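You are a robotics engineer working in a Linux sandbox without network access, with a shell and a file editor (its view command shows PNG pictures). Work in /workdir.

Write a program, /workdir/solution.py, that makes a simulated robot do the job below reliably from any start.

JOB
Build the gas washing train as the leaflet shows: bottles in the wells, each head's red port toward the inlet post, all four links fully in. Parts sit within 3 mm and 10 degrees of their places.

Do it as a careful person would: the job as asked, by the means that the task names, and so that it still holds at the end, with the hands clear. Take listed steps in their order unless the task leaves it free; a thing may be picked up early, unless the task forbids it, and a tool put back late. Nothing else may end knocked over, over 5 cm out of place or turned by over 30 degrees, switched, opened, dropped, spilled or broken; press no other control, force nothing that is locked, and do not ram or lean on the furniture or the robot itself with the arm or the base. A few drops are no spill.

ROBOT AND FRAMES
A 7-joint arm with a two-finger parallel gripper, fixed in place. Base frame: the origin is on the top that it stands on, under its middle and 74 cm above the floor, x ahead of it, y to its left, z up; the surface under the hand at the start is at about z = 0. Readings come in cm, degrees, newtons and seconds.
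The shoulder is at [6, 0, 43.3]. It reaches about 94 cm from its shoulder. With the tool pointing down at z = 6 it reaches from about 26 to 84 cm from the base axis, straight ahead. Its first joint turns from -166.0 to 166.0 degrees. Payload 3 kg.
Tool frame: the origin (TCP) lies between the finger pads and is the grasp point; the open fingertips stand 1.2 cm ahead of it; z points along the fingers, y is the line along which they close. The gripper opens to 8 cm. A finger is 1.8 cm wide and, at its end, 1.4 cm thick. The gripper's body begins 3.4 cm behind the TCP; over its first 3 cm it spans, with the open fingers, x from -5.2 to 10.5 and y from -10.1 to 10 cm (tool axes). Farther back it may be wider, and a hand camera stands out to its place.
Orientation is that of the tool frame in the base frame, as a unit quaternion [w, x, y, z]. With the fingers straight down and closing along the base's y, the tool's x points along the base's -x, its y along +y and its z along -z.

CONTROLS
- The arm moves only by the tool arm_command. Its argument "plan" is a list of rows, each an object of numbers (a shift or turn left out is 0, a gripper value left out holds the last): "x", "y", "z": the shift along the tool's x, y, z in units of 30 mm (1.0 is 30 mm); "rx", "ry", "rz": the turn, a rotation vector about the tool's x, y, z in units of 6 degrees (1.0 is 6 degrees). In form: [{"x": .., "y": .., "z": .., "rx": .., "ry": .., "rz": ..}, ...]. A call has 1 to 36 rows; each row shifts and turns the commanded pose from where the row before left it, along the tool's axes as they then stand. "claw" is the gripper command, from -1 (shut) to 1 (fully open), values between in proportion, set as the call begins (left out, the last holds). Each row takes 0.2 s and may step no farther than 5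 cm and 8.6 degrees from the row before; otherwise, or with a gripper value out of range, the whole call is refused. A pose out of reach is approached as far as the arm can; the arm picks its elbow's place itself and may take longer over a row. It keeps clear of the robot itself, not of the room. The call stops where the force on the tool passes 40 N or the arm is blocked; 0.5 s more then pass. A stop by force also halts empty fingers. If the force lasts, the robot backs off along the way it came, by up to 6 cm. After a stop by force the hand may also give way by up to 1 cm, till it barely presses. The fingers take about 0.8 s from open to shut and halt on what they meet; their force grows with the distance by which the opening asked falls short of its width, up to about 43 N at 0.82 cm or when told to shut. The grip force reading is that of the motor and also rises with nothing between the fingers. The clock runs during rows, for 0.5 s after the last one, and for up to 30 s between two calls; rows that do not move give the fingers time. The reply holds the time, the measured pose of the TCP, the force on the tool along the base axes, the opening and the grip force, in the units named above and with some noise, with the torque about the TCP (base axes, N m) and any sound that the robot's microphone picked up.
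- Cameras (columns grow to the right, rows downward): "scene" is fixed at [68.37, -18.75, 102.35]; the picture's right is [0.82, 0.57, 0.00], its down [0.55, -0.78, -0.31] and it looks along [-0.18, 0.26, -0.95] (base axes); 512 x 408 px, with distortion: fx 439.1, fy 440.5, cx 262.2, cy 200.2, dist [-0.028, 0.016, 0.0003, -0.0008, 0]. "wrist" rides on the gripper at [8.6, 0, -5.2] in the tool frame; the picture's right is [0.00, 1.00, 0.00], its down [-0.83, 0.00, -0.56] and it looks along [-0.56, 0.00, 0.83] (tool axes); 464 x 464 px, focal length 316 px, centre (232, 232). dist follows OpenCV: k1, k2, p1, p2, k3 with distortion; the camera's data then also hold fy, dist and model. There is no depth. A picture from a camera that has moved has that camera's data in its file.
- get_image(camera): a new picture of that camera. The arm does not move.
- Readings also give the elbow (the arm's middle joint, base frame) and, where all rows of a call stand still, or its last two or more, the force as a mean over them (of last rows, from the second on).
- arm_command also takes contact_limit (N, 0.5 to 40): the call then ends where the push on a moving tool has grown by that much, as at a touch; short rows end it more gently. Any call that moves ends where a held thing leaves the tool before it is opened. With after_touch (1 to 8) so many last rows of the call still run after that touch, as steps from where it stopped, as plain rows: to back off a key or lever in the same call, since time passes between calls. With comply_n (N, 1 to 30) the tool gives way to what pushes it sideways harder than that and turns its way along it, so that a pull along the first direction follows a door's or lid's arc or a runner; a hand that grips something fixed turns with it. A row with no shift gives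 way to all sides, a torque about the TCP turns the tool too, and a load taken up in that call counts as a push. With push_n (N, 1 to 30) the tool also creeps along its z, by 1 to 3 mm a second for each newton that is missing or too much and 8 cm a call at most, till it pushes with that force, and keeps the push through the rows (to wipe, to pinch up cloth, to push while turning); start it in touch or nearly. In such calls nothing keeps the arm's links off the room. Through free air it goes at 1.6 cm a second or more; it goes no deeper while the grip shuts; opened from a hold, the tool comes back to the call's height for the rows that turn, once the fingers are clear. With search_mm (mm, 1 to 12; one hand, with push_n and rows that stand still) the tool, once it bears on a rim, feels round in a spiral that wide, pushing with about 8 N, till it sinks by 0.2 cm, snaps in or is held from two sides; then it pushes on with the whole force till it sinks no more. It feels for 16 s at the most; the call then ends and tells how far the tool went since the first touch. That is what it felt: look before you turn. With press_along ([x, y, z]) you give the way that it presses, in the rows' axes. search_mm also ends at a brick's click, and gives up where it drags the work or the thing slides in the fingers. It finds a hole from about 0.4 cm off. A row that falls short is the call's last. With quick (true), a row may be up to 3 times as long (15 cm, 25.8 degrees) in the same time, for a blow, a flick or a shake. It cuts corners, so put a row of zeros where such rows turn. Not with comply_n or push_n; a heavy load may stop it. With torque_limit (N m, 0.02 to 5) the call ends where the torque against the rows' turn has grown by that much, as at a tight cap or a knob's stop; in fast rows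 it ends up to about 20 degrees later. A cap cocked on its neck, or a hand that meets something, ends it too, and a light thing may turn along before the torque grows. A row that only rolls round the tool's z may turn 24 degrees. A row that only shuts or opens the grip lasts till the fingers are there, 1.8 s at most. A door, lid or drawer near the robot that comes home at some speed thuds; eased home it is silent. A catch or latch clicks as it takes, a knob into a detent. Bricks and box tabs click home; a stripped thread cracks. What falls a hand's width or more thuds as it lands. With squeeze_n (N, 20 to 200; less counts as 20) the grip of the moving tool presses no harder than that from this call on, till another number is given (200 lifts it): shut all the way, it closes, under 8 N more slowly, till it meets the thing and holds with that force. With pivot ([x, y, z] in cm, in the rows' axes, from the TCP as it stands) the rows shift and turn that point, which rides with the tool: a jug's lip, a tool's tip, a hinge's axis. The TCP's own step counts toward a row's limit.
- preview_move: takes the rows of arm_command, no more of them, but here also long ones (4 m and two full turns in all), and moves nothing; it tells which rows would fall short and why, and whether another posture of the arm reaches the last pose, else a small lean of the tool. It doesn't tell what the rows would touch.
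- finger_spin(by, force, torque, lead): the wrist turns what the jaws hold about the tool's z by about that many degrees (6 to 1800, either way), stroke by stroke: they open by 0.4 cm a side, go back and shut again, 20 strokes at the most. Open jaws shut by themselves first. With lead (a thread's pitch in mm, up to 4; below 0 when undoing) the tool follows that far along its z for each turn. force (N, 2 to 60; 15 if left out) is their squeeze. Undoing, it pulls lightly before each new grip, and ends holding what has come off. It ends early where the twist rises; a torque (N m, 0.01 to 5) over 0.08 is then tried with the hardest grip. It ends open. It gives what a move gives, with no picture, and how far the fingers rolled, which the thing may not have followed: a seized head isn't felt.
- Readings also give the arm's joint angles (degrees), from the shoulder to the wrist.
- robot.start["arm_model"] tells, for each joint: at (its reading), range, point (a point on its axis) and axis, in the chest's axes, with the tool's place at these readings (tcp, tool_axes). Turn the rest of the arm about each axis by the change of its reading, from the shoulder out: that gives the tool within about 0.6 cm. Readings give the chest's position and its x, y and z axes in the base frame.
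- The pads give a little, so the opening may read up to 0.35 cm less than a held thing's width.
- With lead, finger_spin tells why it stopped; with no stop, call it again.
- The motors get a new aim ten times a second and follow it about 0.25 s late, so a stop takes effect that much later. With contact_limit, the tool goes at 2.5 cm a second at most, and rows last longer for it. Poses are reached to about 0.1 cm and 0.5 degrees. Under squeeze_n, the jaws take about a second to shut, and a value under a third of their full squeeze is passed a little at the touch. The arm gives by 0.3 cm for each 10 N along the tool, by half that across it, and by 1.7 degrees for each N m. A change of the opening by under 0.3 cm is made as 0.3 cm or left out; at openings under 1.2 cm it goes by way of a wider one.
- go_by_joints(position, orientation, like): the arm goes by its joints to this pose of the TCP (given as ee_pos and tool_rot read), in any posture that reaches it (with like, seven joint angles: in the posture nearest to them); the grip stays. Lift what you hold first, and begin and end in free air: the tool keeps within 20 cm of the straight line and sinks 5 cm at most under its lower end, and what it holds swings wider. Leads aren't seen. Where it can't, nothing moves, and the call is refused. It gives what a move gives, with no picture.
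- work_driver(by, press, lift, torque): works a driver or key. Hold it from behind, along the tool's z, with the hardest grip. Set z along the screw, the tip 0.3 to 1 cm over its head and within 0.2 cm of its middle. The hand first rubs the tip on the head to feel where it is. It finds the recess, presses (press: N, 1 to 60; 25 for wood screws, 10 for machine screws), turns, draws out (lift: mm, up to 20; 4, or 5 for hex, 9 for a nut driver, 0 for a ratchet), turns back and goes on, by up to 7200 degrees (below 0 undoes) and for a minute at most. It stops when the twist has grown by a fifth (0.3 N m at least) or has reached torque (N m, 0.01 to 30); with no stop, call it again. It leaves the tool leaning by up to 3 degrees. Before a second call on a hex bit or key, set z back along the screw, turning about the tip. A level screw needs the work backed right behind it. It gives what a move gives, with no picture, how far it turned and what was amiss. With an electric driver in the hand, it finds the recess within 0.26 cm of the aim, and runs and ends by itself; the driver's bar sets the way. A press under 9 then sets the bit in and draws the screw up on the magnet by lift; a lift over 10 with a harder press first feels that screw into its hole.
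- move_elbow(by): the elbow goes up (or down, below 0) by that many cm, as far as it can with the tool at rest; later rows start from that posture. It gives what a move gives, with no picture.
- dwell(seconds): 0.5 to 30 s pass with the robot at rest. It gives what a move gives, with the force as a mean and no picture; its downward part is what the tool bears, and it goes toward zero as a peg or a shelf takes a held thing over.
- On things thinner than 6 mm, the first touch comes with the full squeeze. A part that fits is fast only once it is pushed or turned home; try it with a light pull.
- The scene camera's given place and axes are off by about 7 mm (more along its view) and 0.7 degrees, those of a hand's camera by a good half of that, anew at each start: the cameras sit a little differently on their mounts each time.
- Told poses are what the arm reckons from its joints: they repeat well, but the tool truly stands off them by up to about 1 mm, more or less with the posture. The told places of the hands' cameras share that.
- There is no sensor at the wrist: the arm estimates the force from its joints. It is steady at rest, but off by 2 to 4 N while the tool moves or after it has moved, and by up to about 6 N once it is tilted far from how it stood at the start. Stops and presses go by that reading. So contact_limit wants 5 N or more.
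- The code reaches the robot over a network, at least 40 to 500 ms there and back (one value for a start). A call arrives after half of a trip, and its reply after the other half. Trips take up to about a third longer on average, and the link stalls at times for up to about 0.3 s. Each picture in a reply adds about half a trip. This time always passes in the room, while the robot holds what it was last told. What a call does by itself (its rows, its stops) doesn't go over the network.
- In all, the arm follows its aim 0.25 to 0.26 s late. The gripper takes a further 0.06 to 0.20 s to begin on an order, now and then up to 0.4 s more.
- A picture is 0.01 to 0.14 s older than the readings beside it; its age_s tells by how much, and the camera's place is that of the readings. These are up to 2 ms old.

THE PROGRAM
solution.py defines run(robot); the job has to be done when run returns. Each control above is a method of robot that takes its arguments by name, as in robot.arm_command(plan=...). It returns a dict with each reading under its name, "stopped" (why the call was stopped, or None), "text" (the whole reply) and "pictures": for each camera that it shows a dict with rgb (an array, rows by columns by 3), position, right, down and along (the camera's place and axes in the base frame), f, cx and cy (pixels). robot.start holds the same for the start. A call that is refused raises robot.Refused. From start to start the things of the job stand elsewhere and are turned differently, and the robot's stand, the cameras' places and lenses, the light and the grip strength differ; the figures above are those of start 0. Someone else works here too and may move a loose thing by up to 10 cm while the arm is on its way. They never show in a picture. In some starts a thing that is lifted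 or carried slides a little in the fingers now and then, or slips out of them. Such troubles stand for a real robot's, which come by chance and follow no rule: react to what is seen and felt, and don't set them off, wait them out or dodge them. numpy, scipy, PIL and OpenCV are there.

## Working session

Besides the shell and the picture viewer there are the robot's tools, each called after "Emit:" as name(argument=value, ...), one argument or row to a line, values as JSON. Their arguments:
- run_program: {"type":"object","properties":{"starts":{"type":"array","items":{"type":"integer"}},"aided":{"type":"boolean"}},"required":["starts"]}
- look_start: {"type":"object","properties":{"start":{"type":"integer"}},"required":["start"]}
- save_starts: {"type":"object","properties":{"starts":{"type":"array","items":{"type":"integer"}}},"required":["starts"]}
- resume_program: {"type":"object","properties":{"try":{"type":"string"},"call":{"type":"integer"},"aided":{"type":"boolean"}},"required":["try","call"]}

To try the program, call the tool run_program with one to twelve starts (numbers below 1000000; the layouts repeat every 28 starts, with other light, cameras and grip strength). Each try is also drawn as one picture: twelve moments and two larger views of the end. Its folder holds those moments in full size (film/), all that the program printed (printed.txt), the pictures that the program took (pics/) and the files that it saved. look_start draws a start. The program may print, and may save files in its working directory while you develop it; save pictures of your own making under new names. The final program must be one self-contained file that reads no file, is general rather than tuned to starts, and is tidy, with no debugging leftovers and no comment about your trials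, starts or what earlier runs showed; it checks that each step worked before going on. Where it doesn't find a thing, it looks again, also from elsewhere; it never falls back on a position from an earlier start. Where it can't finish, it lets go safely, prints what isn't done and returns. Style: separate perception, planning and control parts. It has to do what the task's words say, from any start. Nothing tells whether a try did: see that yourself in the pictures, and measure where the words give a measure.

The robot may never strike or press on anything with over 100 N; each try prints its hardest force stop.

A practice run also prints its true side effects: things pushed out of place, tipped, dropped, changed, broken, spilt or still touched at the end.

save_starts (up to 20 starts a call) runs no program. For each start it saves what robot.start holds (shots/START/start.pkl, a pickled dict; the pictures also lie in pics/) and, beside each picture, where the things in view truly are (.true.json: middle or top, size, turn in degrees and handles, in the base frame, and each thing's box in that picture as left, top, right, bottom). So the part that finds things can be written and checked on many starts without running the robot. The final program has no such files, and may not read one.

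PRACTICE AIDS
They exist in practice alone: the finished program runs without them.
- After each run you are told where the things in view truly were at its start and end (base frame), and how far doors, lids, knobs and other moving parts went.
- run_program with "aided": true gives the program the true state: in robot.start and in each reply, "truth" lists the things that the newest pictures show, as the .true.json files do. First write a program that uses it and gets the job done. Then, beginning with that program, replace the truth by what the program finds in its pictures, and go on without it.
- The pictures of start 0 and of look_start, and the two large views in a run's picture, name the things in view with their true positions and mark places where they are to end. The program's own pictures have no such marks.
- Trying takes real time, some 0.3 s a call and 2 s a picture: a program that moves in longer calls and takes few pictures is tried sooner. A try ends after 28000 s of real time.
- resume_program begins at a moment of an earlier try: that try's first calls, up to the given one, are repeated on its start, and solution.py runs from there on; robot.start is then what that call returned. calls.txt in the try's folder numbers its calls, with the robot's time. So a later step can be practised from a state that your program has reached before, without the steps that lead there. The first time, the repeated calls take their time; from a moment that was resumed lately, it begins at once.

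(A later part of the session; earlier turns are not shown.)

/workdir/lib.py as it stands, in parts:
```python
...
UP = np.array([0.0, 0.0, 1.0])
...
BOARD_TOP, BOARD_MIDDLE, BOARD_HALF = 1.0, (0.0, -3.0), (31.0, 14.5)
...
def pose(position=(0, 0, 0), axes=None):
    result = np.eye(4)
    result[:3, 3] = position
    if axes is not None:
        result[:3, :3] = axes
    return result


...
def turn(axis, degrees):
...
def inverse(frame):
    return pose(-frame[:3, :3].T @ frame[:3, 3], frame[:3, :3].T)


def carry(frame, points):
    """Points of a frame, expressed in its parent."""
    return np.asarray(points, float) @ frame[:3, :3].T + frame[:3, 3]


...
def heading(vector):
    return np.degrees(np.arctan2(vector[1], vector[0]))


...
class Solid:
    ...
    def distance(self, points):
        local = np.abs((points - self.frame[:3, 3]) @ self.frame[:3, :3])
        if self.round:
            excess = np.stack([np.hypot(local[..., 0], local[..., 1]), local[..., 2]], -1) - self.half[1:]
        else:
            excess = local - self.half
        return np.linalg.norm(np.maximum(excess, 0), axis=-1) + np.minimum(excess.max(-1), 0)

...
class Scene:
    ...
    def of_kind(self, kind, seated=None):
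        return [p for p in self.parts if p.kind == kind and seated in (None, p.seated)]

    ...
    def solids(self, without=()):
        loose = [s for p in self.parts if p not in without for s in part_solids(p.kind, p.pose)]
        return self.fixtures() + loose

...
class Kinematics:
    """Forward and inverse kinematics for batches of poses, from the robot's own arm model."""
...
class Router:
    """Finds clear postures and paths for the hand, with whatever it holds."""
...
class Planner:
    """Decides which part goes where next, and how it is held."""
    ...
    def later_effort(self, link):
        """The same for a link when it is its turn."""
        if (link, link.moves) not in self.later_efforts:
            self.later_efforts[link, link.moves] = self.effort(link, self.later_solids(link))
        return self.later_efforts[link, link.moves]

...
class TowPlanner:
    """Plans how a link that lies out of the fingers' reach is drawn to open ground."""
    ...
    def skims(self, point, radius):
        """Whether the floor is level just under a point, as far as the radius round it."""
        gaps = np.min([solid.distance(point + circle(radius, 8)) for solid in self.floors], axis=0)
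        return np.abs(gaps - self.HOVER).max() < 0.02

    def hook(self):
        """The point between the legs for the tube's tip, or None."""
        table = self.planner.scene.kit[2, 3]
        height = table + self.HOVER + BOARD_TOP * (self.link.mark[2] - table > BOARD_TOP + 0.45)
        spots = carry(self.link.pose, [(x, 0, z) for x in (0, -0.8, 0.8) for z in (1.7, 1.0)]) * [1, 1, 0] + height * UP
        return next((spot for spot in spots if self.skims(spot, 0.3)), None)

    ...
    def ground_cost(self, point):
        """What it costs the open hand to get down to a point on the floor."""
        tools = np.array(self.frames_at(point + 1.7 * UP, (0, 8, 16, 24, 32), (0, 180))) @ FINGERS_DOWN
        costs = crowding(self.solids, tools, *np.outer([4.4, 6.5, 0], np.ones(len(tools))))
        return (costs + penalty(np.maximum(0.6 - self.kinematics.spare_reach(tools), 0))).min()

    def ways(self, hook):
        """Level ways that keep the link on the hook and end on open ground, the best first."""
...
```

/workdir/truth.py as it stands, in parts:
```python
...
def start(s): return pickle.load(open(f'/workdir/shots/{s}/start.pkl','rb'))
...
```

```bash
cd /workdir; cat src/a1_model.py src/a2_solids.py
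```

```text
"""Builds the gas washing train: bottles into the wells, heads onto the bottles, links into the ports.

Lengths are in cm, angles in degrees, poses are 4 x 4 matrices in the base frame.
The file has four parts: the model of the kit, perception, planning and control.
"""
import copy
import functools
import itertools
from dataclasses import dataclass, replace

import cv2
import numpy as np
from scipy.ndimage import correlate1d, map_coordinates
from scipy.optimize import least_squares
from scipy.spatial.transform import Rotation

# ======================================================================================
# Model: frames and the dimensions of the kit
# ======================================================================================

UP = np.array([0.0, 0.0, 1.0])
STAGES = ("bottle", "head", "link")

# Kit frame: on the table under the second well, x along the wells away from the inlet post.
BOARD_TOP, BOARD_MIDDLE, BOARD_HALF = 1.0, (0.0, -3.0), (31.0, 14.5)
BLOCK_TOP, BLOCK_HALF = 5.2, (13.6, 3.3)
POST_X, WELL_X, WELL_FLOOR, WELL_RADIUS = -11.2, (-5.6, 0.0, 5.6, 11.2), 2.2, 1.73
TRAIN_TOP, PORT_OFFSET, PORT_DEPTH = 12.8, 0.9, 1.2
STRIP_Y, STRIP_TOP, STRIP_HALF = -12.5, 2.15, (14.2, 1.1)
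STRIP_HOLES, STRIP_HOLE_RADIUS = (-12.7, -8.9, -5.5, -1.7, 1.7, 5.5, 8.9, 12.7), 0.35
RACK_X, RACK_Y, RACK_TOP, RACK_HALF = 23.5, (-12.3, -6.1, 0.1, 6.3), 9.4, (2.3, 12.2)

# Bottle frame: in the middle of its foot, z toward the mouth.
BOTTLE_RADIUS, BOTTLE_HEIGHT, BAND_RADIUS, BAND_Z, BAND_WIDTH = 1.6, 8.6, 1.62, 7.65, 0.6
# Head frame: in the middle of its top face, z up, the red port toward -x.
HEAD_RADIUS, HEAD_HEIGHT, HEAD_LENGTH, RED_RADIUS, PORT_RADIUS = 1.7, 2.0, 9.0, 0.73, 0.45
PLUG_RADIUS, PLUG_END, TUBE_RADIUS = 1.3, 3.3, 0.25
# Link frame: midway between the tips of its legs, x along the bridge, z toward the blue grip.
LEG_X, LEG_RADIUS, LEG_LENGTH = 1.9, 0.3, 2.9
GRIP_Z, GRIP_HALF, GRIP_ROUNDING = 3.6, np.array([1.06, 0.64, 0.89]), 0.16

# The leaflet leans backward. Its frame: in the middle of its lower edge, y toward its back.
LEAFLET_WIDTH, LEAFLET_LENGTH, LEAFLET_SLOPE, LEAFLET_HEIGHT = 42.0, 29.7, 62.0, 26.5
LEAFLET_PRINTS = ((-15.9, 10.25), (-14.2, 9.65), (-12.5, 8.95), (-10.85, 8.35), (-8.15, 13.6), (-3.15, 11.9),
                  (-1.0, 11.0), (1.15, 10.2), (3.3, 9.4), (10.2, 6.85), (12.6, 6.85), (15.0, 6.85), (17.4, 6.85))


def unit(v):
    v = np.asarray(v, float)
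    return v / np.maximum(np.linalg.norm(v, axis=-1, keepdims=True), 1e-9)


def pose(position=(0, 0, 0), axes=None):
    result = np.eye(4)
    result[:3, 3] = position
    if axes is not None:
        result[:3, :3] = axes
    return result


def shift(x=0.0, y=0.0, z=0.0):
    return pose((x, y, z))


def turn(axis, degrees):
    i, j = {"x": (1, 2), "y": (2, 0), "z": (0, 1)}[axis]
    result = np.eye(4)
    result[i, i] = result[j, j] = np.cos(np.radians(degrees))
    result[j, i] = np.sin(np.radians(degrees))
    result[i, j] = -result[j, i]
    return result


def nudge(six):
    """The pose for a shift and a rotation vector."""
    return pose(six[:3], cv2.Rodrigues(np.radians(np.asarray(six[3:6], float)))[0])


def inverse(frame):
    return pose(-frame[:3, :3].T @ frame[:3, 3], frame[:3, :3].T)


def carry(frame, points):
    """Points of a frame, expressed in its parent."""
    return np.asarray(points, float) @ frame[:3, :3].T + frame[:3, 3]


def moved(frames, vectors):
    result = np.array(frames)
    result[..., :3, 3] += vectors
    return result


def frame_along(position, z):
    """A frame with the given z axis and a level y axis."""
    z = unit(z)
    y = np.cross(UP, z)
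    y = unit(y) if np.linalg.norm(y) > 1e-4 else np.array([0.0, 1.0, 0.0])
    return pose(position, np.c_[np.cross(y, z), y, z])


def angle_between(a, b):
    return np.degrees(np.arccos(np.clip(unit(a) @ unit(b), -1, 1)))


def pose_gap(a, b):
    """Distance and angle between two poses."""
    cosine = (np.trace(a[:3, :3].T @ b[:3, :3]) - 1) / 2
    return np.linalg.norm(a[:3, 3] - b[:3, 3]), np.degrees(np.arccos(np.clip(cosine, -1, 1)))


def heading(vector):
    return np.degrees(np.arctan2(vector[1], vector[0]))


def circle(radius, count=32, centre=(0, 0, 0)):
    angles = np.linspace(0, 2 * np.pi, count, endpoint=False)
    return np.c_[radius * np.cos(angles), radius * np.sin(angles), np.zeros(count)] + centre


@dataclass(eq=False)
class Part:
    kind: str
    pose: np.ndarray
    level: bool = False  # it is known to stand or lie on something level
    seated: bool = False
    moves: int = 0

    @property
    def mark(self):
        """The middle of its coloured feature."""
        return carry(self.pose, [0, 0, {"bottle": BAND_Z, "head": 0.0, "link": GRIP_Z}[self.kind]])

    @property
    def tilt(self):
        return angle_between(self.pose[:3, 2], UP)

    @property
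    def upright(self):
        return self.tilt < 20


class Trouble(Exception):
    """A step did not work out; the scene has to be looked at again."""


@dataclass
class Solid:
    """A box, or a cylinder round its frame's z axis. Upright parts can stand in a holed one."""
    frame: np.ndarray
    half: np.ndarray
    round: bool = False
    holed: bool = False
    floor: bool = False

    def distance(self, points):
        local = np.abs((points - self.frame[:3, 3]) @ self.frame[:3, :3])
        if self.round:
            excess = np.stack([np.hypot(local[..., 0], local[..., 1]), local[..., 2]], -1) - self.half[1:]
        else:
            excess = local - self.half
        return np.linalg.norm(np.maximum(excess, 0), axis=-1) + np.minimum(excess.max(-1), 0)

    def hides(self, eye, points):
        """Which points it hides from the eye."""
        half = self.half * ([0.9, 0.9, 1] if self.round else 1) - 0.08
        start = (eye - self.frame[:3, 3]) @ self.frame[:3, :3]
        way = (points - eye) @ self.frame[:3, :3] + 1e-9
        first, second = (-half - start) / way, (half - start) / way
        enter, leave = np.minimum(first, second).max(-1), np.maximum(first, second).min(-1)
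        return (enter < leave) & (enter > 0) & (enter < 1 - 0.3 / np.linalg.norm(way, axis=-1))

    def surface(self, spacing):
        """Points on its surface."""
        steps = [np.linspace(-h, h, int(np.ceil(2 * h / spacing)) + 1) for h in self.half]
        if self.round:
            count = max(6, int(2 * np.pi * self.half[0] / spacing))
            rings = [circle(self.half[0], count, (0, 0, z)) for z in steps[2]]
            return carry(self.frame, np.concatenate(rings + [[[0, 0, -self.half[2]], [0, 0, self.half[2]]]]))
        grid = np.stack(np.meshgrid(*steps), -1).reshape(-1, 3)
        return carry(self.frame, grid[(np.abs(grid) > self.half - 1e-6).any(1)])


def box(frame, x, y, z, **marks):
    """The box that spans the ranges x, y and z of a frame."""
    spans = np.array([x, y, z], float)
    return Solid(frame @ pose(spans.mean(1)), np.abs(spans[:, 1] - spans[:, 0]) / 2, **marks)


def cylinder(frame, x, y, z, radius, **marks):
    return Solid(frame @ shift(x, y, np.mean(z)), np.array([radius, radius, abs(z[1] - z[0]) / 2]), True, **marks)


def span(middle, half):
    return middle - half, middle + half


def part_solids(kind, frame):
    if kind == "bottle":
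        return [cylinder(frame, 0, 0, (0, BOTTLE_HEIGHT), BOTTLE_RADIUS, holed=True)]
    if kind == "head":
        return [cylinder(frame, 0, 0, (-HEAD_HEIGHT, 0), HEAD_RADIUS, holed=True),
                cylinder(frame, 0, 0, (-PLUG_END, -HEAD_HEIGHT), PLUG_RADIUS),
                cylinder(frame, -PORT_OFFSET, 0, (-HEAD_LENGTH, -PLUG_END), TUBE_RADIUS)]
    legs = [cylinder(frame, x, 0, (0, GRIP_Z), LEG_RADIUS) for x in (-LEG_X, LEG_X)]
    bridge = box(frame, span(0, LEG_X), span(0, LEG_RADIUS), span(GRIP_Z, LEG_RADIUS))
    return legs + [bridge, Solid(frame @ shift(z=GRIP_Z), GRIP_HALF)]


def stand_solids():
    base = np.eye(4)
    return [box(base, (-22, 14.5), (-13.5, 23), (6.3, 10.3)), cylinder(base, 3, 0, (0, 7), 10.0),
            cylinder(base, 5, 0, (10, 24), 8.5), cylinder(base, 6, 0, (24, 50), 8.0),
            cylinder(base, -17, 18, (10, 140), 4.5)]


def kit_solids(kit):
    rack_y = np.mean(RACK_Y)
    sides = [box(kit, span(RACK_X, RACK_HALF[0]), span(rack_y + s * (RACK_HALF[1] - 0.3), 0.3), (1, RACK_TOP))
             for s in (-1, 1)]
    return sides + [
        box(kit, (-200, 200), (-200, 200), (-50, 0), floor=True),
        box(kit, span(BOARD_MIDDLE[0], BOARD_HALF[0]), span(BOARD_MIDDLE[1], BOARD_HALF[1]), (-1, BOARD_TOP),
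            floor=True),
        box(kit, span(0, BLOCK_HALF[0]), span(0, BLOCK_HALF[1]), (0, BLOCK_TOP), holed=True),
        box(kit, span(0, STRIP_HALF[0]), span(STRIP_Y, STRIP_HALF[1]), (0, STRIP_TOP), holed=True),
        box(kit, span(RACK_X, RACK_HALF[0]), span(rack_y, RACK_HALF[1]), (RACK_TOP - 0.7, RACK_TOP), holed=True),
        cylinder(kit, POST_X, 0, (BLOCK_TOP, TRAIN_TOP), HEAD_RADIUS, holed=True),
        box(kit, (POST_X - 3.5, POST_X), span(0, 0.6), (6.3, 8.5))]


def under_rack(kit):
    """The room under the rack, which the hand can't get to from above."""
    return box(kit, span(RACK_X, RACK_HALF[0] - 0.9), span(np.mean(RACK_Y), RACK_HALF[1]), (0, RACK_TOP))


def room_solids(kit):
    """The walls behind and beside the kit and the shelf over the back of the table, each with a wide margin."""
    return [box(kit, (-200, 200), (46, 200), (-50, 200)), box(kit, (62, 200), (-200, 200), (-50, 200)),
            box(kit, (-200, 200), (18, 200), (64, 200))]


def leaflet_solids(leaflet):
    """The sheet, with the room behind it where its prop stands."""
    sheet = leaflet @ turn("x", LEAFLET_SLOPE)
    return [box(sheet, span(0, LEAFLET_WIDTH / 2 + 0.3), (-8, LEAFLET_LENGTH + 0.5), (-17, 0.1))]


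class Scene:
    """What is known of the table: the kit's frame, the leaflet's frame and the loose parts."""

    def __init__(self):
        self.kit, self.leaflet, self.parts = None, None, []
        self.suspects = []  # points where something unknown was glimpsed

    def of_kind(self, kind, seated=None):
        return [p for p in self.parts if p.kind == kind and seated in (None, p.seated)]

    def fixtures(self):
        if self.kit is None:
            return stand_solids() + [box(np.eye(4), (-200, 200), (-200, 200), (-1, LEAFLET_HEIGHT))]
        solids = stand_solids() + room_solids(self.kit) + kit_solids(self.kit)
        if self.leaflet is None:
            return solids + [box(self.kit, (-35, 40), (16, 60), (0, LEAFLET_HEIGHT))]
        return solids + leaflet_solids(self.leaflet)

    def solids(self, without=()):
        loose = [s for p in self.parts if p not in without for s in part_solids(p.kind, p.pose)]
        return self.fixtures() + loose

    def loose_solids(self, without=()):
        solids = [s for p in self.parts if p not in without and not p.seated for s in part_solids(p.kind, p.pose)]
        return solids + [cylinder(np.eye(4), x, y, (0, BOARD_TOP + BOTTLE_HEIGHT), 4.0) for x, y, _ in self.suspects]

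    def screens(self, without=()):
        """The solids that can hide a part from the camera."""
        return self.solids(without=[*without, *self.of_kind("bottle"), *self.of_kind("link")])

    def seat(self, kind, index):
        """The pose of a part in the finished train."""
        if kind == "bottle":
            return self.kit @ shift(WELL_X[index], 0, WELL_FLOOR)
        if kind == "head":
            return self.kit @ shift(WELL_X[index], 0, TRAIN_TOP)
        return self.kit @ shift(WELL_X[index] - PORT_OFFSET - LEG_X, 0, TRAIN_TOP - PORT_DEPTH)

    def seat_of(self, part):
        """The index of the seat that a part is in, or None."""
        for index in range(4):
            seat = self.seat(part.kind, index)
            if np.linalg.norm(part.mark - Part(part.kind, seat).mark) < 0.6 and part.tilt < 10:
                yaw = angle_between(part.pose[:3, 0], seat[:3, 0])
                if {"bottle": 0, "head": yaw, "link": min(yaw, 180 - yaw)}[part.kind] < 9:
                    return index
        return None

    def open_seats(self, kind):
        return sorted(set(range(4)) - {self.seat_of(part) for part in self.of_kind(kind, seated=True)})

    def seated_at(self, kind, index):
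        return next(part for part in self.of_kind(kind, seated=True) if self.seat_of(part) == index)

    def head_sites(self):
        """Where a head can stand: in the rack, or on a bottle in a well."""
        rack = [self.kit @ shift(RACK_X, y, RACK_TOP + HEAD_HEIGHT) for y in RACK_Y]
        return rack + [self.seat("head", index) for index in range(4)]

    def missing(self):
        return [kind for kind in STAGES if len(self.of_kind(kind)) < 4]

    def is_near(self, point):
        """Whether a point is on or round the board, where a part may be."""
        return (np.abs(carry(inverse(self.kit), point)[:2] - BOARD_MIDDLE) < np.add(BOARD_HALF, 20)).all()

    def finished_train(self):
        return [s for kind in STAGES for index in range(4) for s in part_solids(kind, self.seat(kind, index))]
```

```bash
cd /workdir; cat > t31.py <<'EOF'
from truth import *
import sys,time
s=int(sys.argv[1])
sc=pickle.load(open(f'scenes/{s}.pkl','rb')); sc.suspects=[]
K=Kinematics(start(s)); R=Router(K); P=Planner(R,sc); q=np.array(start(s)['joint angles'],float)
ki=inverse(sc.kit)
print('kit',sc.kit[:3,3],heading(sc.kit[:3,0]),'shoulder in kit',carry(ki,K.shoulder))
for L in sc.of_kind('link'):
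    if abs(L.pose[2,1])>0.6:
        print('link',carry(ki,L.pose[:3,3]).round(1),'mark',carry(ki,L.mark).round(2),(ki@L.pose)[:3,:3].round(2).tolist(),'later',P.later_effort(L))
        T=TowPlanner(P,L,sc.solids(without=[L]))
        h=T.hook(); print('hook',None if h is None else carry(ki,h))
        if h is not None:
            w=T.ways(h); print(len(w),[ (ki[:3,:3]@x).round(1).tolist() for x in w[:8]])
EOF
export OMP_NUM_THREADS=1; python3 t31.py 1; python3 t31.py 13
```

```text
kit [54.49 13.62  0.01] -0.07598580122800014 shoulder in kit [-48.47 -13.69  43.31]
link [32.4 -1.4  1. ] mark [33.12  2.16  0.83] [[-0.94, 0.27, 0.2], [0.21, -0.01, 0.98], [0.27, 0.96, -0.05]] later 50.0
hook [32.74  0.3   0.25]
0 []
kit [54.52  8.72 -0.  ] 0.010458846209947737 shoulder in kit [-48.53  -8.73  43.29]
link [31.5  7.5  1.6] mark [28.93  4.92  1.64] [[0.71, 0.0, -0.71], [-0.71, 0.0, -0.71], [0.0, 1.0, 0.0]] later 50.0
hook [30.27  6.26  1.25]
0 []
```

```bash
cd /workdir; cat >> t31.py <<'EOF'
            for aside in range(-84,85,12):
                ahead=turn("z", heading(L.pose[:3, 2]) + aside)[:3, 0]; out=[]
                for length in range(2,30,2):
                    p=h+length*ahead
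                    a=(np.abs(carry(ki, p)[:2] - BOARD_MIDDLE) < np.add(BOARD_HALF, (8, 5))).all()
                    b=T.skims(p, min(0.3 + length / 12, 1.2)); c=min(solid.distance(p + UP) for solid in T.others)
                    if not(a and b and c>2.2): out.append(f'X{int(a)}{int(b)} {c:.1f}'); break
                    out.append('%.0f'%T.ground_cost(p))
                print(aside,(ki[:3,:3]@ahead)[:2].round(2),' '.join(out))
EOF
export OMP_NUM_THREADS=1; python3 t31.py 1; python3 t31.py 13
```

```text
kit [54.49 13.62  0.01] -0.07598580122800014 shoulder in kit [-48.47 -13.69  43.31]
link [32.4 -1.4  1. ] mark [33.12  2.16  0.83] [[-0.94, 0.27, 0.2], [0.21, -0.01, 0.98], [0.27, 0.96, -0.05]] later 50.0
hook [32.74  0.3   0.25]
0 []
-84 [ 1.  -0.1] 130 200 241 X01 16.7
-72 [0.99 0.11] 140 206 250 X01 16.6
-60 [0.95 0.32] 146 204 247 X01 15.6
-48 [0.86 0.51] 146 195 234 X01 14.5
-36 [0.74 0.68] 137 178 210 289 X01 14.4
-24 [0.58 0.81] 86 155 224 245 314 X01 13.9
-12 [0.4  0.92] 86 160 181 237 295 304 364 X01 14.5
0 [0.2  0.98] 86 86 162 182 214 257 253 299 X01 13.7
12 [-0.01  1.  ] 86 86 86 86 160 177 177 208 X01 11.4
24 [-0.22  0.98] 65 80 X10 6.1
36 [-0.41  0.91] 72 X10 7.0
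48 [-0.59  0.8 ] X10 8.8
60 [-0.75  0.66] X10 8.6
72 [-0.87  0.49] X10 8.3
84 [-0.95  0.3 ] X10 8.1
kit [54.52  8.72 -0.  ] 0.010458846209947737 shoulder in kit [-48.53  -8.73  43.29]
link [31.5  7.5  1.6] mark [28.93  4.92  1.64] [[0.71, 0.0, -0.71], [-0.71, 0.0, -0.71], [0.0, 1.0, 0.0]] later 50.0
hook [30.27  6.26  1.25]
0 []
-84 [-0.78  0.63] 62 X11 1.4
-72 [-0.89  0.45] 72 X11 1.0
-60 [-0.97  0.26] 91 X11 1.4
-48 [-1.    0.05] 111 X11 2.2
-36 [-0.99 -0.16] 106 70 X11 1.9
-24 [-0.93 -0.36] 63 75 63 62 60 60 62 X11 1.7
-12 [-0.84 -0.54] 69 61 74 X11 2.0
0 [-0.71 -0.71] 62 74 62 X11 1.9
12 [-0.54 -0.84] 72 60 105 119 87 X11 1.7
24 [-0.36 -0.93] 60 106 105 82 62 101 60 63 X11 2.2
36 [-0.16 -0.99] 78 65 81 61 62 60 72 63 94 X11 1.7
48 [ 0.05 -1.  ] 91 X10 7.9
60 [ 0.26 -0.97] X10 6.6
72 [ 0.45 -0.89] X10 6.8
84 [ 0.63 -0.78] X10 6.9
```

```bash
cd /workdir; cat t30.py; cat src/c1_kin.py
```

```text
from truth import *
import sys,time
s=int(sys.argv[1]); sc,q=pickle.load(open(f'scenes/stuck{s}.pkl','rb')); sc.suspects=[]
K=Kinematics(start(s)); p=[p for p in sc.parts if not p.seated][0]; L=inverse(sc.kit)@p.pose
print([(p.kind) for p in sc.parts if not p.seated]); print(L.round(2)); print('legs',carry(L,[(-1.9,0,0),(1.9,0,0),(-1.9,0,3.3),(1.9,0,3.3),(0,0,3.6)]))
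sol=sc.solids(without=[p])+[under_rack(sc.kit)]; rnd=np.random.default_rng(1)
for h in HANDLES['link']:
    S=PinchSearch(K,p,h,sol)
    for _ in range(8): S.breed(rnd)
    i=S.costs.argmin(); T,F,o,sl,c,lack=S.shape(S.rows[i:i+1]); t=inverse(sc.kit)@T[0]
    print('w%.1f cost %.1f'%(h.width,S.costs[i]),'tcp',t[:3,3],'z',t[:3,2],'x',t[:3,0],'open %.1f'%o[0],'spare %.2f'%K.spare_reach(T)[0],'room %.2f'%hand_clearance([x for x in sol if not x.floor],T,o,np.array([3.]),-3)[0],'drag %.1f'%(2.5*S.rows[i,8]**3),S.rows[i,3:8])
# ======================================================================================
# Planning: kinematics, collisions, paths, viewpoints and grasps
# ======================================================================================

ARM_LENGTH, WRIST_OFFSET, WRIST_TO_TCP = 71.9, 8.8, 21.0
# Balls round the forearm, which curves to one side: how far behind the wrist, how far aside, and the radius.
FOREARM = ((0, 0, 7.2), (0, 8.5, 6.8), (8, 8.5, 6.0), (15, 5, 6.2), (21, 1, 6.3), (28, 0, 6.8), (35, 0, 7.5))
FINGERS_DOWN = turn("y", 180)
CAMERA_IN_TOOL = pose((8.6, 0, -5.2), np.c_[[0, 1, 0], unit([-0.826, 0, -0.5636]), unit([-0.5636, 0, 0.826])])


class Kinematics:
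    """Forward and inverse kinematics for batches of poses, from the robot's own arm model."""

    def __init__(self, start):
        model = start["arm_model"]
        chest = pose(start["chest position"], np.array(start["chest axes"]).T)
        self.zero = np.array(model["at"], float)
        self.low, self.high = np.array(model["range"], float).T
        self.low[3] = max(self.low[3], 26.0)  # the elbow is not to pass its stretched position
        self.points = carry(chest, model["point"])
        self.axes = unit(np.array(model["axis"]) @ chest[:3, :3].T)
        self.tool = chest @ pose(model["tcp"], Rotation.from_matrix(np.array(model["tool_axes"]).T).as_matrix())
        self.shoulder = self.points[0]
        self.cross = np.array([np.cross(np.eye(3), axis) for axis in self.axes])

    def forward(self, joints):
        """Tool poses, and a point and the direction of each joint's axis."""
        angles = np.radians(np.atleast_2d(joints) - self.zero)
        count = len(angles)
        spin, place = np.tile(np.eye(3), (count, 1, 1)), np.zeros((count, 3))
        points, axes = np.empty((count, 7, 3)), np.empty((count, 7, 3))
        for i, k in enumerate(self.cross):
            points[:, i], axes[:, i] = spin @ self.points[i] + place, spin @ self.axes[i]
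            angle = angles[:, i, None, None]
            spin = spin @ (np.eye(3) + np.sin(angle) * k + (1 - np.cos(angle)) * (k @ k))
            place = points[:, i] - spin @ self.points[i]
        tools = np.tile(np.eye(4), (count, 1, 1))
        tools[:, :3, :3] = spin @ self.tool[:3, :3]
        tools[:, :3, 3] = spin @ self.tool[:3, 3] + place
        return tools, points, axes

    def follow(self, targets, joints, rounds=25, settle=0):
        """Joint angles for the targets, starting at joints, and which targets were reached.

        During the first `settle` rounds the posture also drifts to where it is least strained.
        """
        joints = np.array(joints, float)
        for step in range(rounds + 1):
            tools, points, axes = self.forward(joints)
            spin = Rotation.from_matrix(targets[:, :3, :3] @ tools[:, :3, :3].transpose(0, 2, 1)).as_rotvec()
            error = np.c_[targets[:, :3, 3] - tools[:, :3, 3], 30 * spin]
            size = np.linalg.norm(error, axis=1)
            if step == rounds or (step >= settle and size.max() < 0.02):
                break
            lever = np.cross(axes, tools[:, None, :3, 3] - points)
            jacobian = np.concatenate([lever, 30 * axes], 2).transpose(0, 2, 1)
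            drift = -0.1 * np.clip(self.strain_slope(joints), -1.5, 1.5) * (step < settle)
            error -= (jacobian @ drift[..., None])[..., 0]
            damping = (0.3 + 0.8 * size)[:, None, None] * np.eye(6)
            push = np.linalg.solve(jacobian @ jacobian.transpose(0, 2, 1) + damping, error[..., None])
            change = (jacobian.transpose(0, 2, 1) @ push)[..., 0] + drift
            change *= np.minimum(1, 0.4 / (np.abs(change).max(1, keepdims=True) + 1e-9))
            joints = np.clip(joints + np.degrees(change), self.low + 3, self.high - 3)
        return joints, size < 0.1

    def strain_terms(self, joints):
        near_limit = np.maximum(0, 1 - np.minimum(joints - self.low, self.high - joints) / 25) ** 2
        far = (joints / 100) ** 2
        return near_limit + far * [0, 0, 1.0, 0, 0.3, 0, 0] + far ** 2 * [0.3, 0, 3.0, 0, 0, 0, 0]

    def strain_slope(self, joints):
        return (self.strain_terms(joints + 0.5) - self.strain_terms(joints - 0.5)) * 57.3

    def strain(self, joints):
        return self.strain_terms(joints).sum(-1)

    def spare_reach(self, tools):
        """How much farther the wrist could get from the shoulder than each tool pose needs."""
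        along = tools[:, :3, 2]
        wrist = tools[:, :3, 3] - WRIST_TO_TCP * along - self.shoulder
        ahead = (wrist * along).sum(1)
        return ARM_LENGTH - np.hypot(ahead, np.linalg.norm(wrist - ahead[:, None] * along, axis=1) - WRIST_OFFSET)

    def seeds(self, targets, swivel, twist, lap):
        """First guesses for the targets, with the elbow swivelled and the forearm twisted so far."""
        bearing = np.degrees(np.arctan2(*(targets[:, :2, 3] - self.shoulder[:2]).T[::-1]))
        joints = np.tile([0.0, 25.0, swivel, 120.0, twist, 30.0, 0.0], (len(targets), 1))
        joints[:, 0] = bearing - 0.7 * swivel
        tools = self.forward(joints)[0]
        across = np.einsum("nij,ni->nj", tools[:, :3, :2], targets[:, :3, 0])
        sense = np.sign(self.axes[6] @ self.tool[:3, 2])
        middle = (self.low[6] + self.high[6]) / 2 + lap
        roll = (sense * np.degrees(np.arctan2(across[:, 1], across[:, 0])) - middle + 180) % 360 - 180 + middle
        joints[:, 6] = roll
        return np.clip(joints, self.low + 5, self.high - 5)

    def postures(self, targets, thorough=True):
        """For each target a list of postures that reach it, the least strained first."""
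        targets = np.asarray(targets)
        result = [[] for _ in targets]
        usual = [(0, 0), (0, 75), (0, -75)]
        unusual = [(side * swivel, twist) for side in (-1, 1) for swivel in (35, 75) for twist in (-130, -60, 60, 130)]
        for bends in (usual, unusual) if thorough else (usual,):
            wanted = [i for i, found in enumerate(result) if not found]
            if not wanted:
                break
            seeds = [self.seeds(targets[wanted], *bend, lap) for bend in bends for lap in (-45, 45)]
            joints, reached = self.follow(np.tile(targets[wanted], (len(seeds), 1, 1)), np.concatenate(seeds), 50, 26)
            joints, reached = joints.reshape(len(seeds), -1, 7), reached.reshape(len(seeds), -1)
            for column, i in enumerate(wanted):
                for q in sorted(joints[reached[:, column], column], key=self.strain):
                    if all(np.abs(q - other).max() > 25 for other in result[i]):
                        result[i].append(q)
        return result

    def arm_balls(self, joints):
        """Centres and radii of balls that cover the elbow, the forearm and the wrist."""
        _, points, axes = self.forward(joints)
        elbow = [points[:, 3] + side * 5.5 * axes[:, 3] for side in (-1, 1)]
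        forearm = [points[:, 5] - back * axes[:, 4] + aside * axes[:, 5] for back, aside, _ in FOREARM]
        return np.stack(elbow + forearm, 1), np.r_[7.8, 7.8, np.array(FOREARM)[:, 2]]
```

```bash
cd /workdir; export OMP_NUM_THREADS=1; (python3 t30.py 1 > /tmp/a1.txt 2>&1 &); python3 t30.py 13; sleep 5; cat /tmp/a1.txt; ls shots/1/pics shots/13/pics; cat shots/1/pics/*scene.true.json | head -60
```

```text
['link']
[[ 0.71  0.   -0.71 31.47]
 [-0.71  0.   -0.71  7.46]
 [ 0.    1.    0.    1.64]
 [ 0.    0.    0.    1.  ]]
legs [[30.13  8.81  1.64]
 [32.82  6.12  1.64]
 [27.8   6.47  1.64]
 [30.48  3.78  1.64]
 [28.93  4.92  1.64]]
w4.4 cost 111.5 tcp [30.53  6.6   2.85] z [ 0.14  0.21 -0.97] x [0.81 0.54 0.23] open 6.0 spare 0.30 room -0.80 drag 0.3 [ 0.74 -0.6  -0.18 -1.    1.  ]
w1.3 cost 220.6 tcp [28.63  6.05  3.63] z [ 0.01  0.41 -0.91] x [-1.   -0.01 -0.01] open 7.3 spare 0.36 room -0.19 drag -2.5 [ 1.   -0.87  1.   -0.37  1.  ]
w1.8 cost 131.1 tcp [30.27  6.66  3.12] z [ 0.16 -0.03 -0.99] x [ 0.93 -0.34  0.17] open 7.9 spare 0.46 room -1.16 drag 2.2 [ 0.32  1.   -0.11 -1.    0.94]
w0.6 cost 99.7 tcp [28.79  5.56  2.9 ] z [ 0.09 -0.1  -0.99] x [-0.99  0.05 -0.09] open 7.9 spare 0.52 room -0.44 drag 2.5 [-0.42 -0.83 -0.16 -0.33  1.  ]
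w0.6 cost 76.2 tcp [32.87  5.58  2.04] z [ 0.33  0.1  -0.94] x [0.9  0.27 0.34] open 4.3 spare 0.36 room -0.08 drag -0.3 [ 0.71  0.95 -1.   -0.53 -0.38]
['link']
[[-0.94  0.27  0.2  32.4 ]
 [ 0.21 -0.01  0.98 -1.36]
 [ 0.27  0.96 -0.05  1.01]
 [ 0.    0.    0.    1.  ]]
legs [[34.19 -1.75  0.5 ]
 [30.62 -0.97  1.52]
 [34.85  1.48  0.33]
 [31.27  2.26  1.35]
 [33.12  2.16  0.83]]
w4.4 cost 235.1 tcp [30.63  0.3   2.32] z [ 0.14  0.62 -0.77] x [0.37 0.69 0.62] open 7.9 spare -0.09 room -2.36 drag 2.2 [-0.44  0.22 -0.76 -0.63  1.  ]
w1.3 cost 226.7 tcp [32.96  2.58  2.32] z [ 0.46 -0.24 -0.86] x [0.88 0.27 0.39] open 3.5 spare 0.30 room -0.66 drag -0.6 [ 1.    0.88  0.9  -1.    1.  ]
w1.8 cost 69.2 tcp [33.8   0.76  1.93] z [ 0.46  0.   -0.89] x [0.89 0.01 0.46] open 6.6 spare 0.52 room 0.04 drag -1.3 [-1.    1.    0.06 -0.77  0.53]
w0.6 cost 97.0 tcp [34.03  1.01  1.91] z [ 0.43  0.14 -0.89] x [0.89 0.12 0.45] open 7.9 spare 0.27 room 0.11 drag 2.5 [ 0.12 -0.12 -1.   -1.    1.  ]
w0.6 cost 102.1 tcp [31.62 -1.03  2.41] z [ 0.19  0.29 -0.94] x [0.93 0.26 0.27] open 5.8 spare 0.38 room -0.47 drag -1.1 [ 0.27  0.62 -0.33 -1.    1.  ]
shots/1/pics:
000_scene.json
000_scene.png
000_scene.true.json
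000_wrist.json
000_wrist.png
000_wrist.true.json

shots/13/pics:
000_scene.json
000_scene.png
000_scene.true.json
000_wrist.json
000_wrist.png
000_wrist.true.json
{"time_s": 0.0, "things": [{"name": "gas washing bottle", "centre": [50.0, -1.9, 5.3], "size": [3.2, 3.2, 8.6], "yaw": 98.0, "tilt": 0, "foot_top_z": [1.0, 9.6], "box": [279, 221, 296, 245]}, {"name": "bottle head", "centre": [78.0, 1.4, 6.9], "size": [3.4, 3.4, 9.0], "yaw": 25.0, "tilt": 0, "foot_top_z": [2.4, 11.4], "box": [401, 184, 424, 208]}, {"name": "tube link", "centre": [32.6, 20.9, 3.3], "size": [4.6, 1.3, 4.5], "yaw": 13.0, "tilt": 0, "foot_top_z": [1.0, 5.5], "box": [188, 148, 207, 163]}, {"name": "gas washing bottle", "centre": [18.1, 20.0, 1.6], "size": [3.2, 3.2, 8.6], "yaw": -89.0, "tilt": 90, "foot_top_z": [-0.7, 3.9], "box": [119, 161, 158, 180]}, {"name": "bottle head", "centre": [78.0, 7.6, 6.9], "size": [3.4, 3.4, 9.0], "yaw": -40.0, "tilt": 0, "foot_top_z": [2.4, 11.4], "box": [393, 158, 417, 179]}, {"name": "tube link", "centre": [54.6, 5.1, 3.3], "size": [4.6, 1.3, 4.5], "yaw": -148.0, "tilt": 0, "foot_top_z": [1.0, 5.5], "box": [293, 196, 309, 214]}, {"name": "gas washing bottle", "centre": [53.7, 29.3, 2.3], "size": [3.2, 3.2, 8.6], "yaw": -3.0, "tilt": 80, "foot_top_z": [-0.5, 5.1], "box": [271, 95, 289, 133]}, {"name": "bottle head", "centre": [78.0, 13.8, 6.9], "size": [3.4, 3.4, 9.0], "yaw": 15.0, "tilt": 0, "foot_top_z": [2.4, 11.4], "box": [388, 132, 409, 158]}, {"name": "tube link", "centre": [46.1, 5.9, 3.3], "size": [4.6, 1.3, 4.5], "yaw": 126.0, "tilt": 0, "foot_top_z": [1.0, 5.5], "box": [256, 199, 271, 216]}, {"name": "gas washing bottle", "centre": [27.8, 5.2, 5.3], "size": [3.2, 3.2, 8.6], "yaw": 0.0, "tilt": 0, "foot_top_z": [1.0, 9.6], "box": [171, 205, 193, 230]}, {"name":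 "bottle head", "centre": [78.0, 20.0, 6.9], "size": [3.4, 3.4, 9.0], "yaw": -20.0, "tilt": 0, "foot_top_z": [2.4, 11.4], "box": [381, 108, 402, 134]}, {"name": "tube link", "centre": [87.3, 14.5, 0.9], "size": [4.6, 1.3, 4.5], "yaw": -11.0, "tilt": 90, "foot_top_z": [-0.3, 2.0], "box": [417, 141, 435, 160]}, {"name": "gas train leaflet", "centre": [53.8, 42.9, 13.3], "size": [42.0, 19.3, 26.5], "yaw": -3.0, "tilt": 0, "foot_top_z": [0.0, 26.5], "box": [175, -13, 366, 113]}, {"name": "bottle block", "centre": [54.0, 13.7, 6.9], "size": [28.2, 6.6, 11.8], "yaw": 0.0, "tilt": 0, "foot_top_z": [1.0, 12.8], "box": [231, 145, 355, 194]}]}
```

```bash
cd /workdir; cat > t32.py <<'EOF'
from truth import *
import sys,time
s=int(sys.argv[1])
sc,q=pickle.load(open(f'scenes/stuck{s}.pkl','rb')); sc.suspects=[]
K=Kinematics(start(s)); R=Router(K); P=Planner(R,sc)
L=[p for p in sc.parts if not p.seated][0]
T=TowPlanner(P,L,sc.solids(without=[L]))
xs=range(20,37)
print('    '+' '.join('%3d'%x for x in xs))
for y in range(18,-24,-2):
    row=[]
    for x in xs:
        z=1.25 if (x<31 and -17.5<y<11.5) else 0.25
        c=T.ground_cost(carry(sc.kit,(x,y,z)))
        row.append('%3.0f'%c if c<50 else '  .')
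    print('%3d '%y+' '.join(row))
EOF
export OMP_NUM_THREADS=1; python3 t32.py 1; python3 t32.py 13; for s in 1 29 57 13 41; do python3 - <<EOF
import json,glob
for f in glob.glob('shots/$s/pics/000_scene.true.json'):
    t=json.load(open(f))['things']; b=[x for x in t if x['name']=='bottle block'][0]
    print($s,b['centre'],b['yaw'],[(x['centre'],x['yaw']) for x in t if x['name']=='tube link' and x['tilt']>45])
EOF
done
```

```text
     20  21  22  23  24  25  26  27  28  29  30  31  32  33  34  35  36
 18   .   .   .   .   .   .   .   .   .   .   .   .   .   .   .   .   .
 16   .   .   .   .   .   .   .   .   .   .   .   .   .   .   .   .   .
 14   .   .   .   .   .   .   .   .   .   .   .   .   .   .   .   .   .
 12   .   .   .   .   .   .   .   .   .   .   .   .   .   .   .   .   .
 10   .   .   .   .   .   .   .   .   .   .   .   .   .   .   .   .   .
  8   .   .   .   .   .   .   .   .   .   .   .   .   .   .   .   .   .
  6   .   .   .   .   .   .   .   .   .   .   .   .   .   .   .   .   .
  4   .   .   .   .   .   .   .   .   .   .   .   .   .   .   .   .   .
  2   .   .   .   .   .   .   .   .   .   .   .   .   .   .   .   .   .
  0   .   .   .   .   .   .   .   .   .   .   .   .   .   .   .   .   .
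 -2   .   .   .   .   .   .   .   .   .   .   .   .   .   .   .   .   .
 -4   .   .   .   .   .   .   .   .   .   .   .   .   .   .   .   .   .
 -6   .   .   .   .   .   .   .   .   .   .   .   .   .   .   .   .   .
 -8   .   .   .   .   .   .   .   .   .   .   .   .   .   .   .   .   .
-10   .   .   .   .   .   .   .   .   .   .   .   .   .   .   .   .   .
-12   .   .   .   .   .   .   .   .   .   .   .   .   .   .   .   .   .
-14   .   .   .   .   .   .   .   .   .   .   .   .   .   .   .   .   .
-16   .   .   .   .   .   .   .   .   .   .   .   .   .   .   .   .   .
-18   .   .   .   .   .   .   .   .   .   .   .   .   1   1   1   2   .
-20   .   .   .   .   .   .   .   .   .   .   .   .   0   0   0   2   .
-22   .   .   .   .   .   .   .   .   .   .   .   .   0   0   0   1   .
     20  21  22  23  24  25  26  27  28  29  30  31  32  33  34  35  36
 18   .   .   .   .   .   .   .   .   .   .   .   .   .   .   .   .   .
 16   .   .   .   .   .   .   .   .   .   .   .   .   .   .   .   .   .
 14   .   .   .   .   .   .   .   .   .   .   .   .   .   .   .   .   .
 12   .   .   .   .   .   .   .   .   .   .   .   .   .   .   .   .   .
 10   .   .   .   .   .   .   .   .   .   .   .   .   .   .   .   .   .
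  8   .   .   .   .   .   .   .   .   .   .   .   .   .   .   .   .   .
  6   .   .   .   .   .   .   .   .   .   .   .   .   .   .   .   .   .
  4   .   .   .   .   .   .   .   .   .   .   .   .   .   .   .   .   .
  2   .   .   .   .   .   .   .   .   .   .   .   .   .   .   .   .   .
  0   .   .   .   .   .   .   .   .   .   .   .   .   .   .   .   .   .
 -2   .   .   .   .   .   .   .   .   .   .   .   .   .   .   .   .   .
 -4   .   .   .   .   .   .   .   .   .   .   .   .   .   .   .   .   .
 -6   .   .   .   .   .   .   .   .   .   .   .   .   .   .   .   .   .
 -8   .   .   .   .   .   .   .   .   .   .   .   .   .   .   .   .   .
-10   .   .   .   .   .   .   .   .   .   .   .   .   .   .   .   .   .
-12   .   .   .   .   .   .   .   .   .   .   .   .   .   .   .   .   .
-14   .   .   .   .   .   .   .   .   .   .   .   .   .   .   .   .   .
-16   .   .   .   .   .   .   .   .   .   .   .   .   .   .   .   .   .
-18   .   .   .   .   .   .   .   .   .   .   .   .   2   2   2   .   .
-20   .   .   .   .   .   .   .   .   .   .   .   .   0   0   .   .   .
-22   .   .   .   .   .   .   .   .   .   .   .   0   1   0   2   .   .
1 [54.0, 13.7, 6.9] 0.0 [([87.3, 14.5, 0.9], -11.0)]
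29 [54.0, 13.7, 6.9] 0.0 [([87.3, 14.5, 0.9], -11.0)]
13 [54.0, 8.7, 6.9] 0.0 [([84.4, 14.6, 1.7], -45.0)]
```

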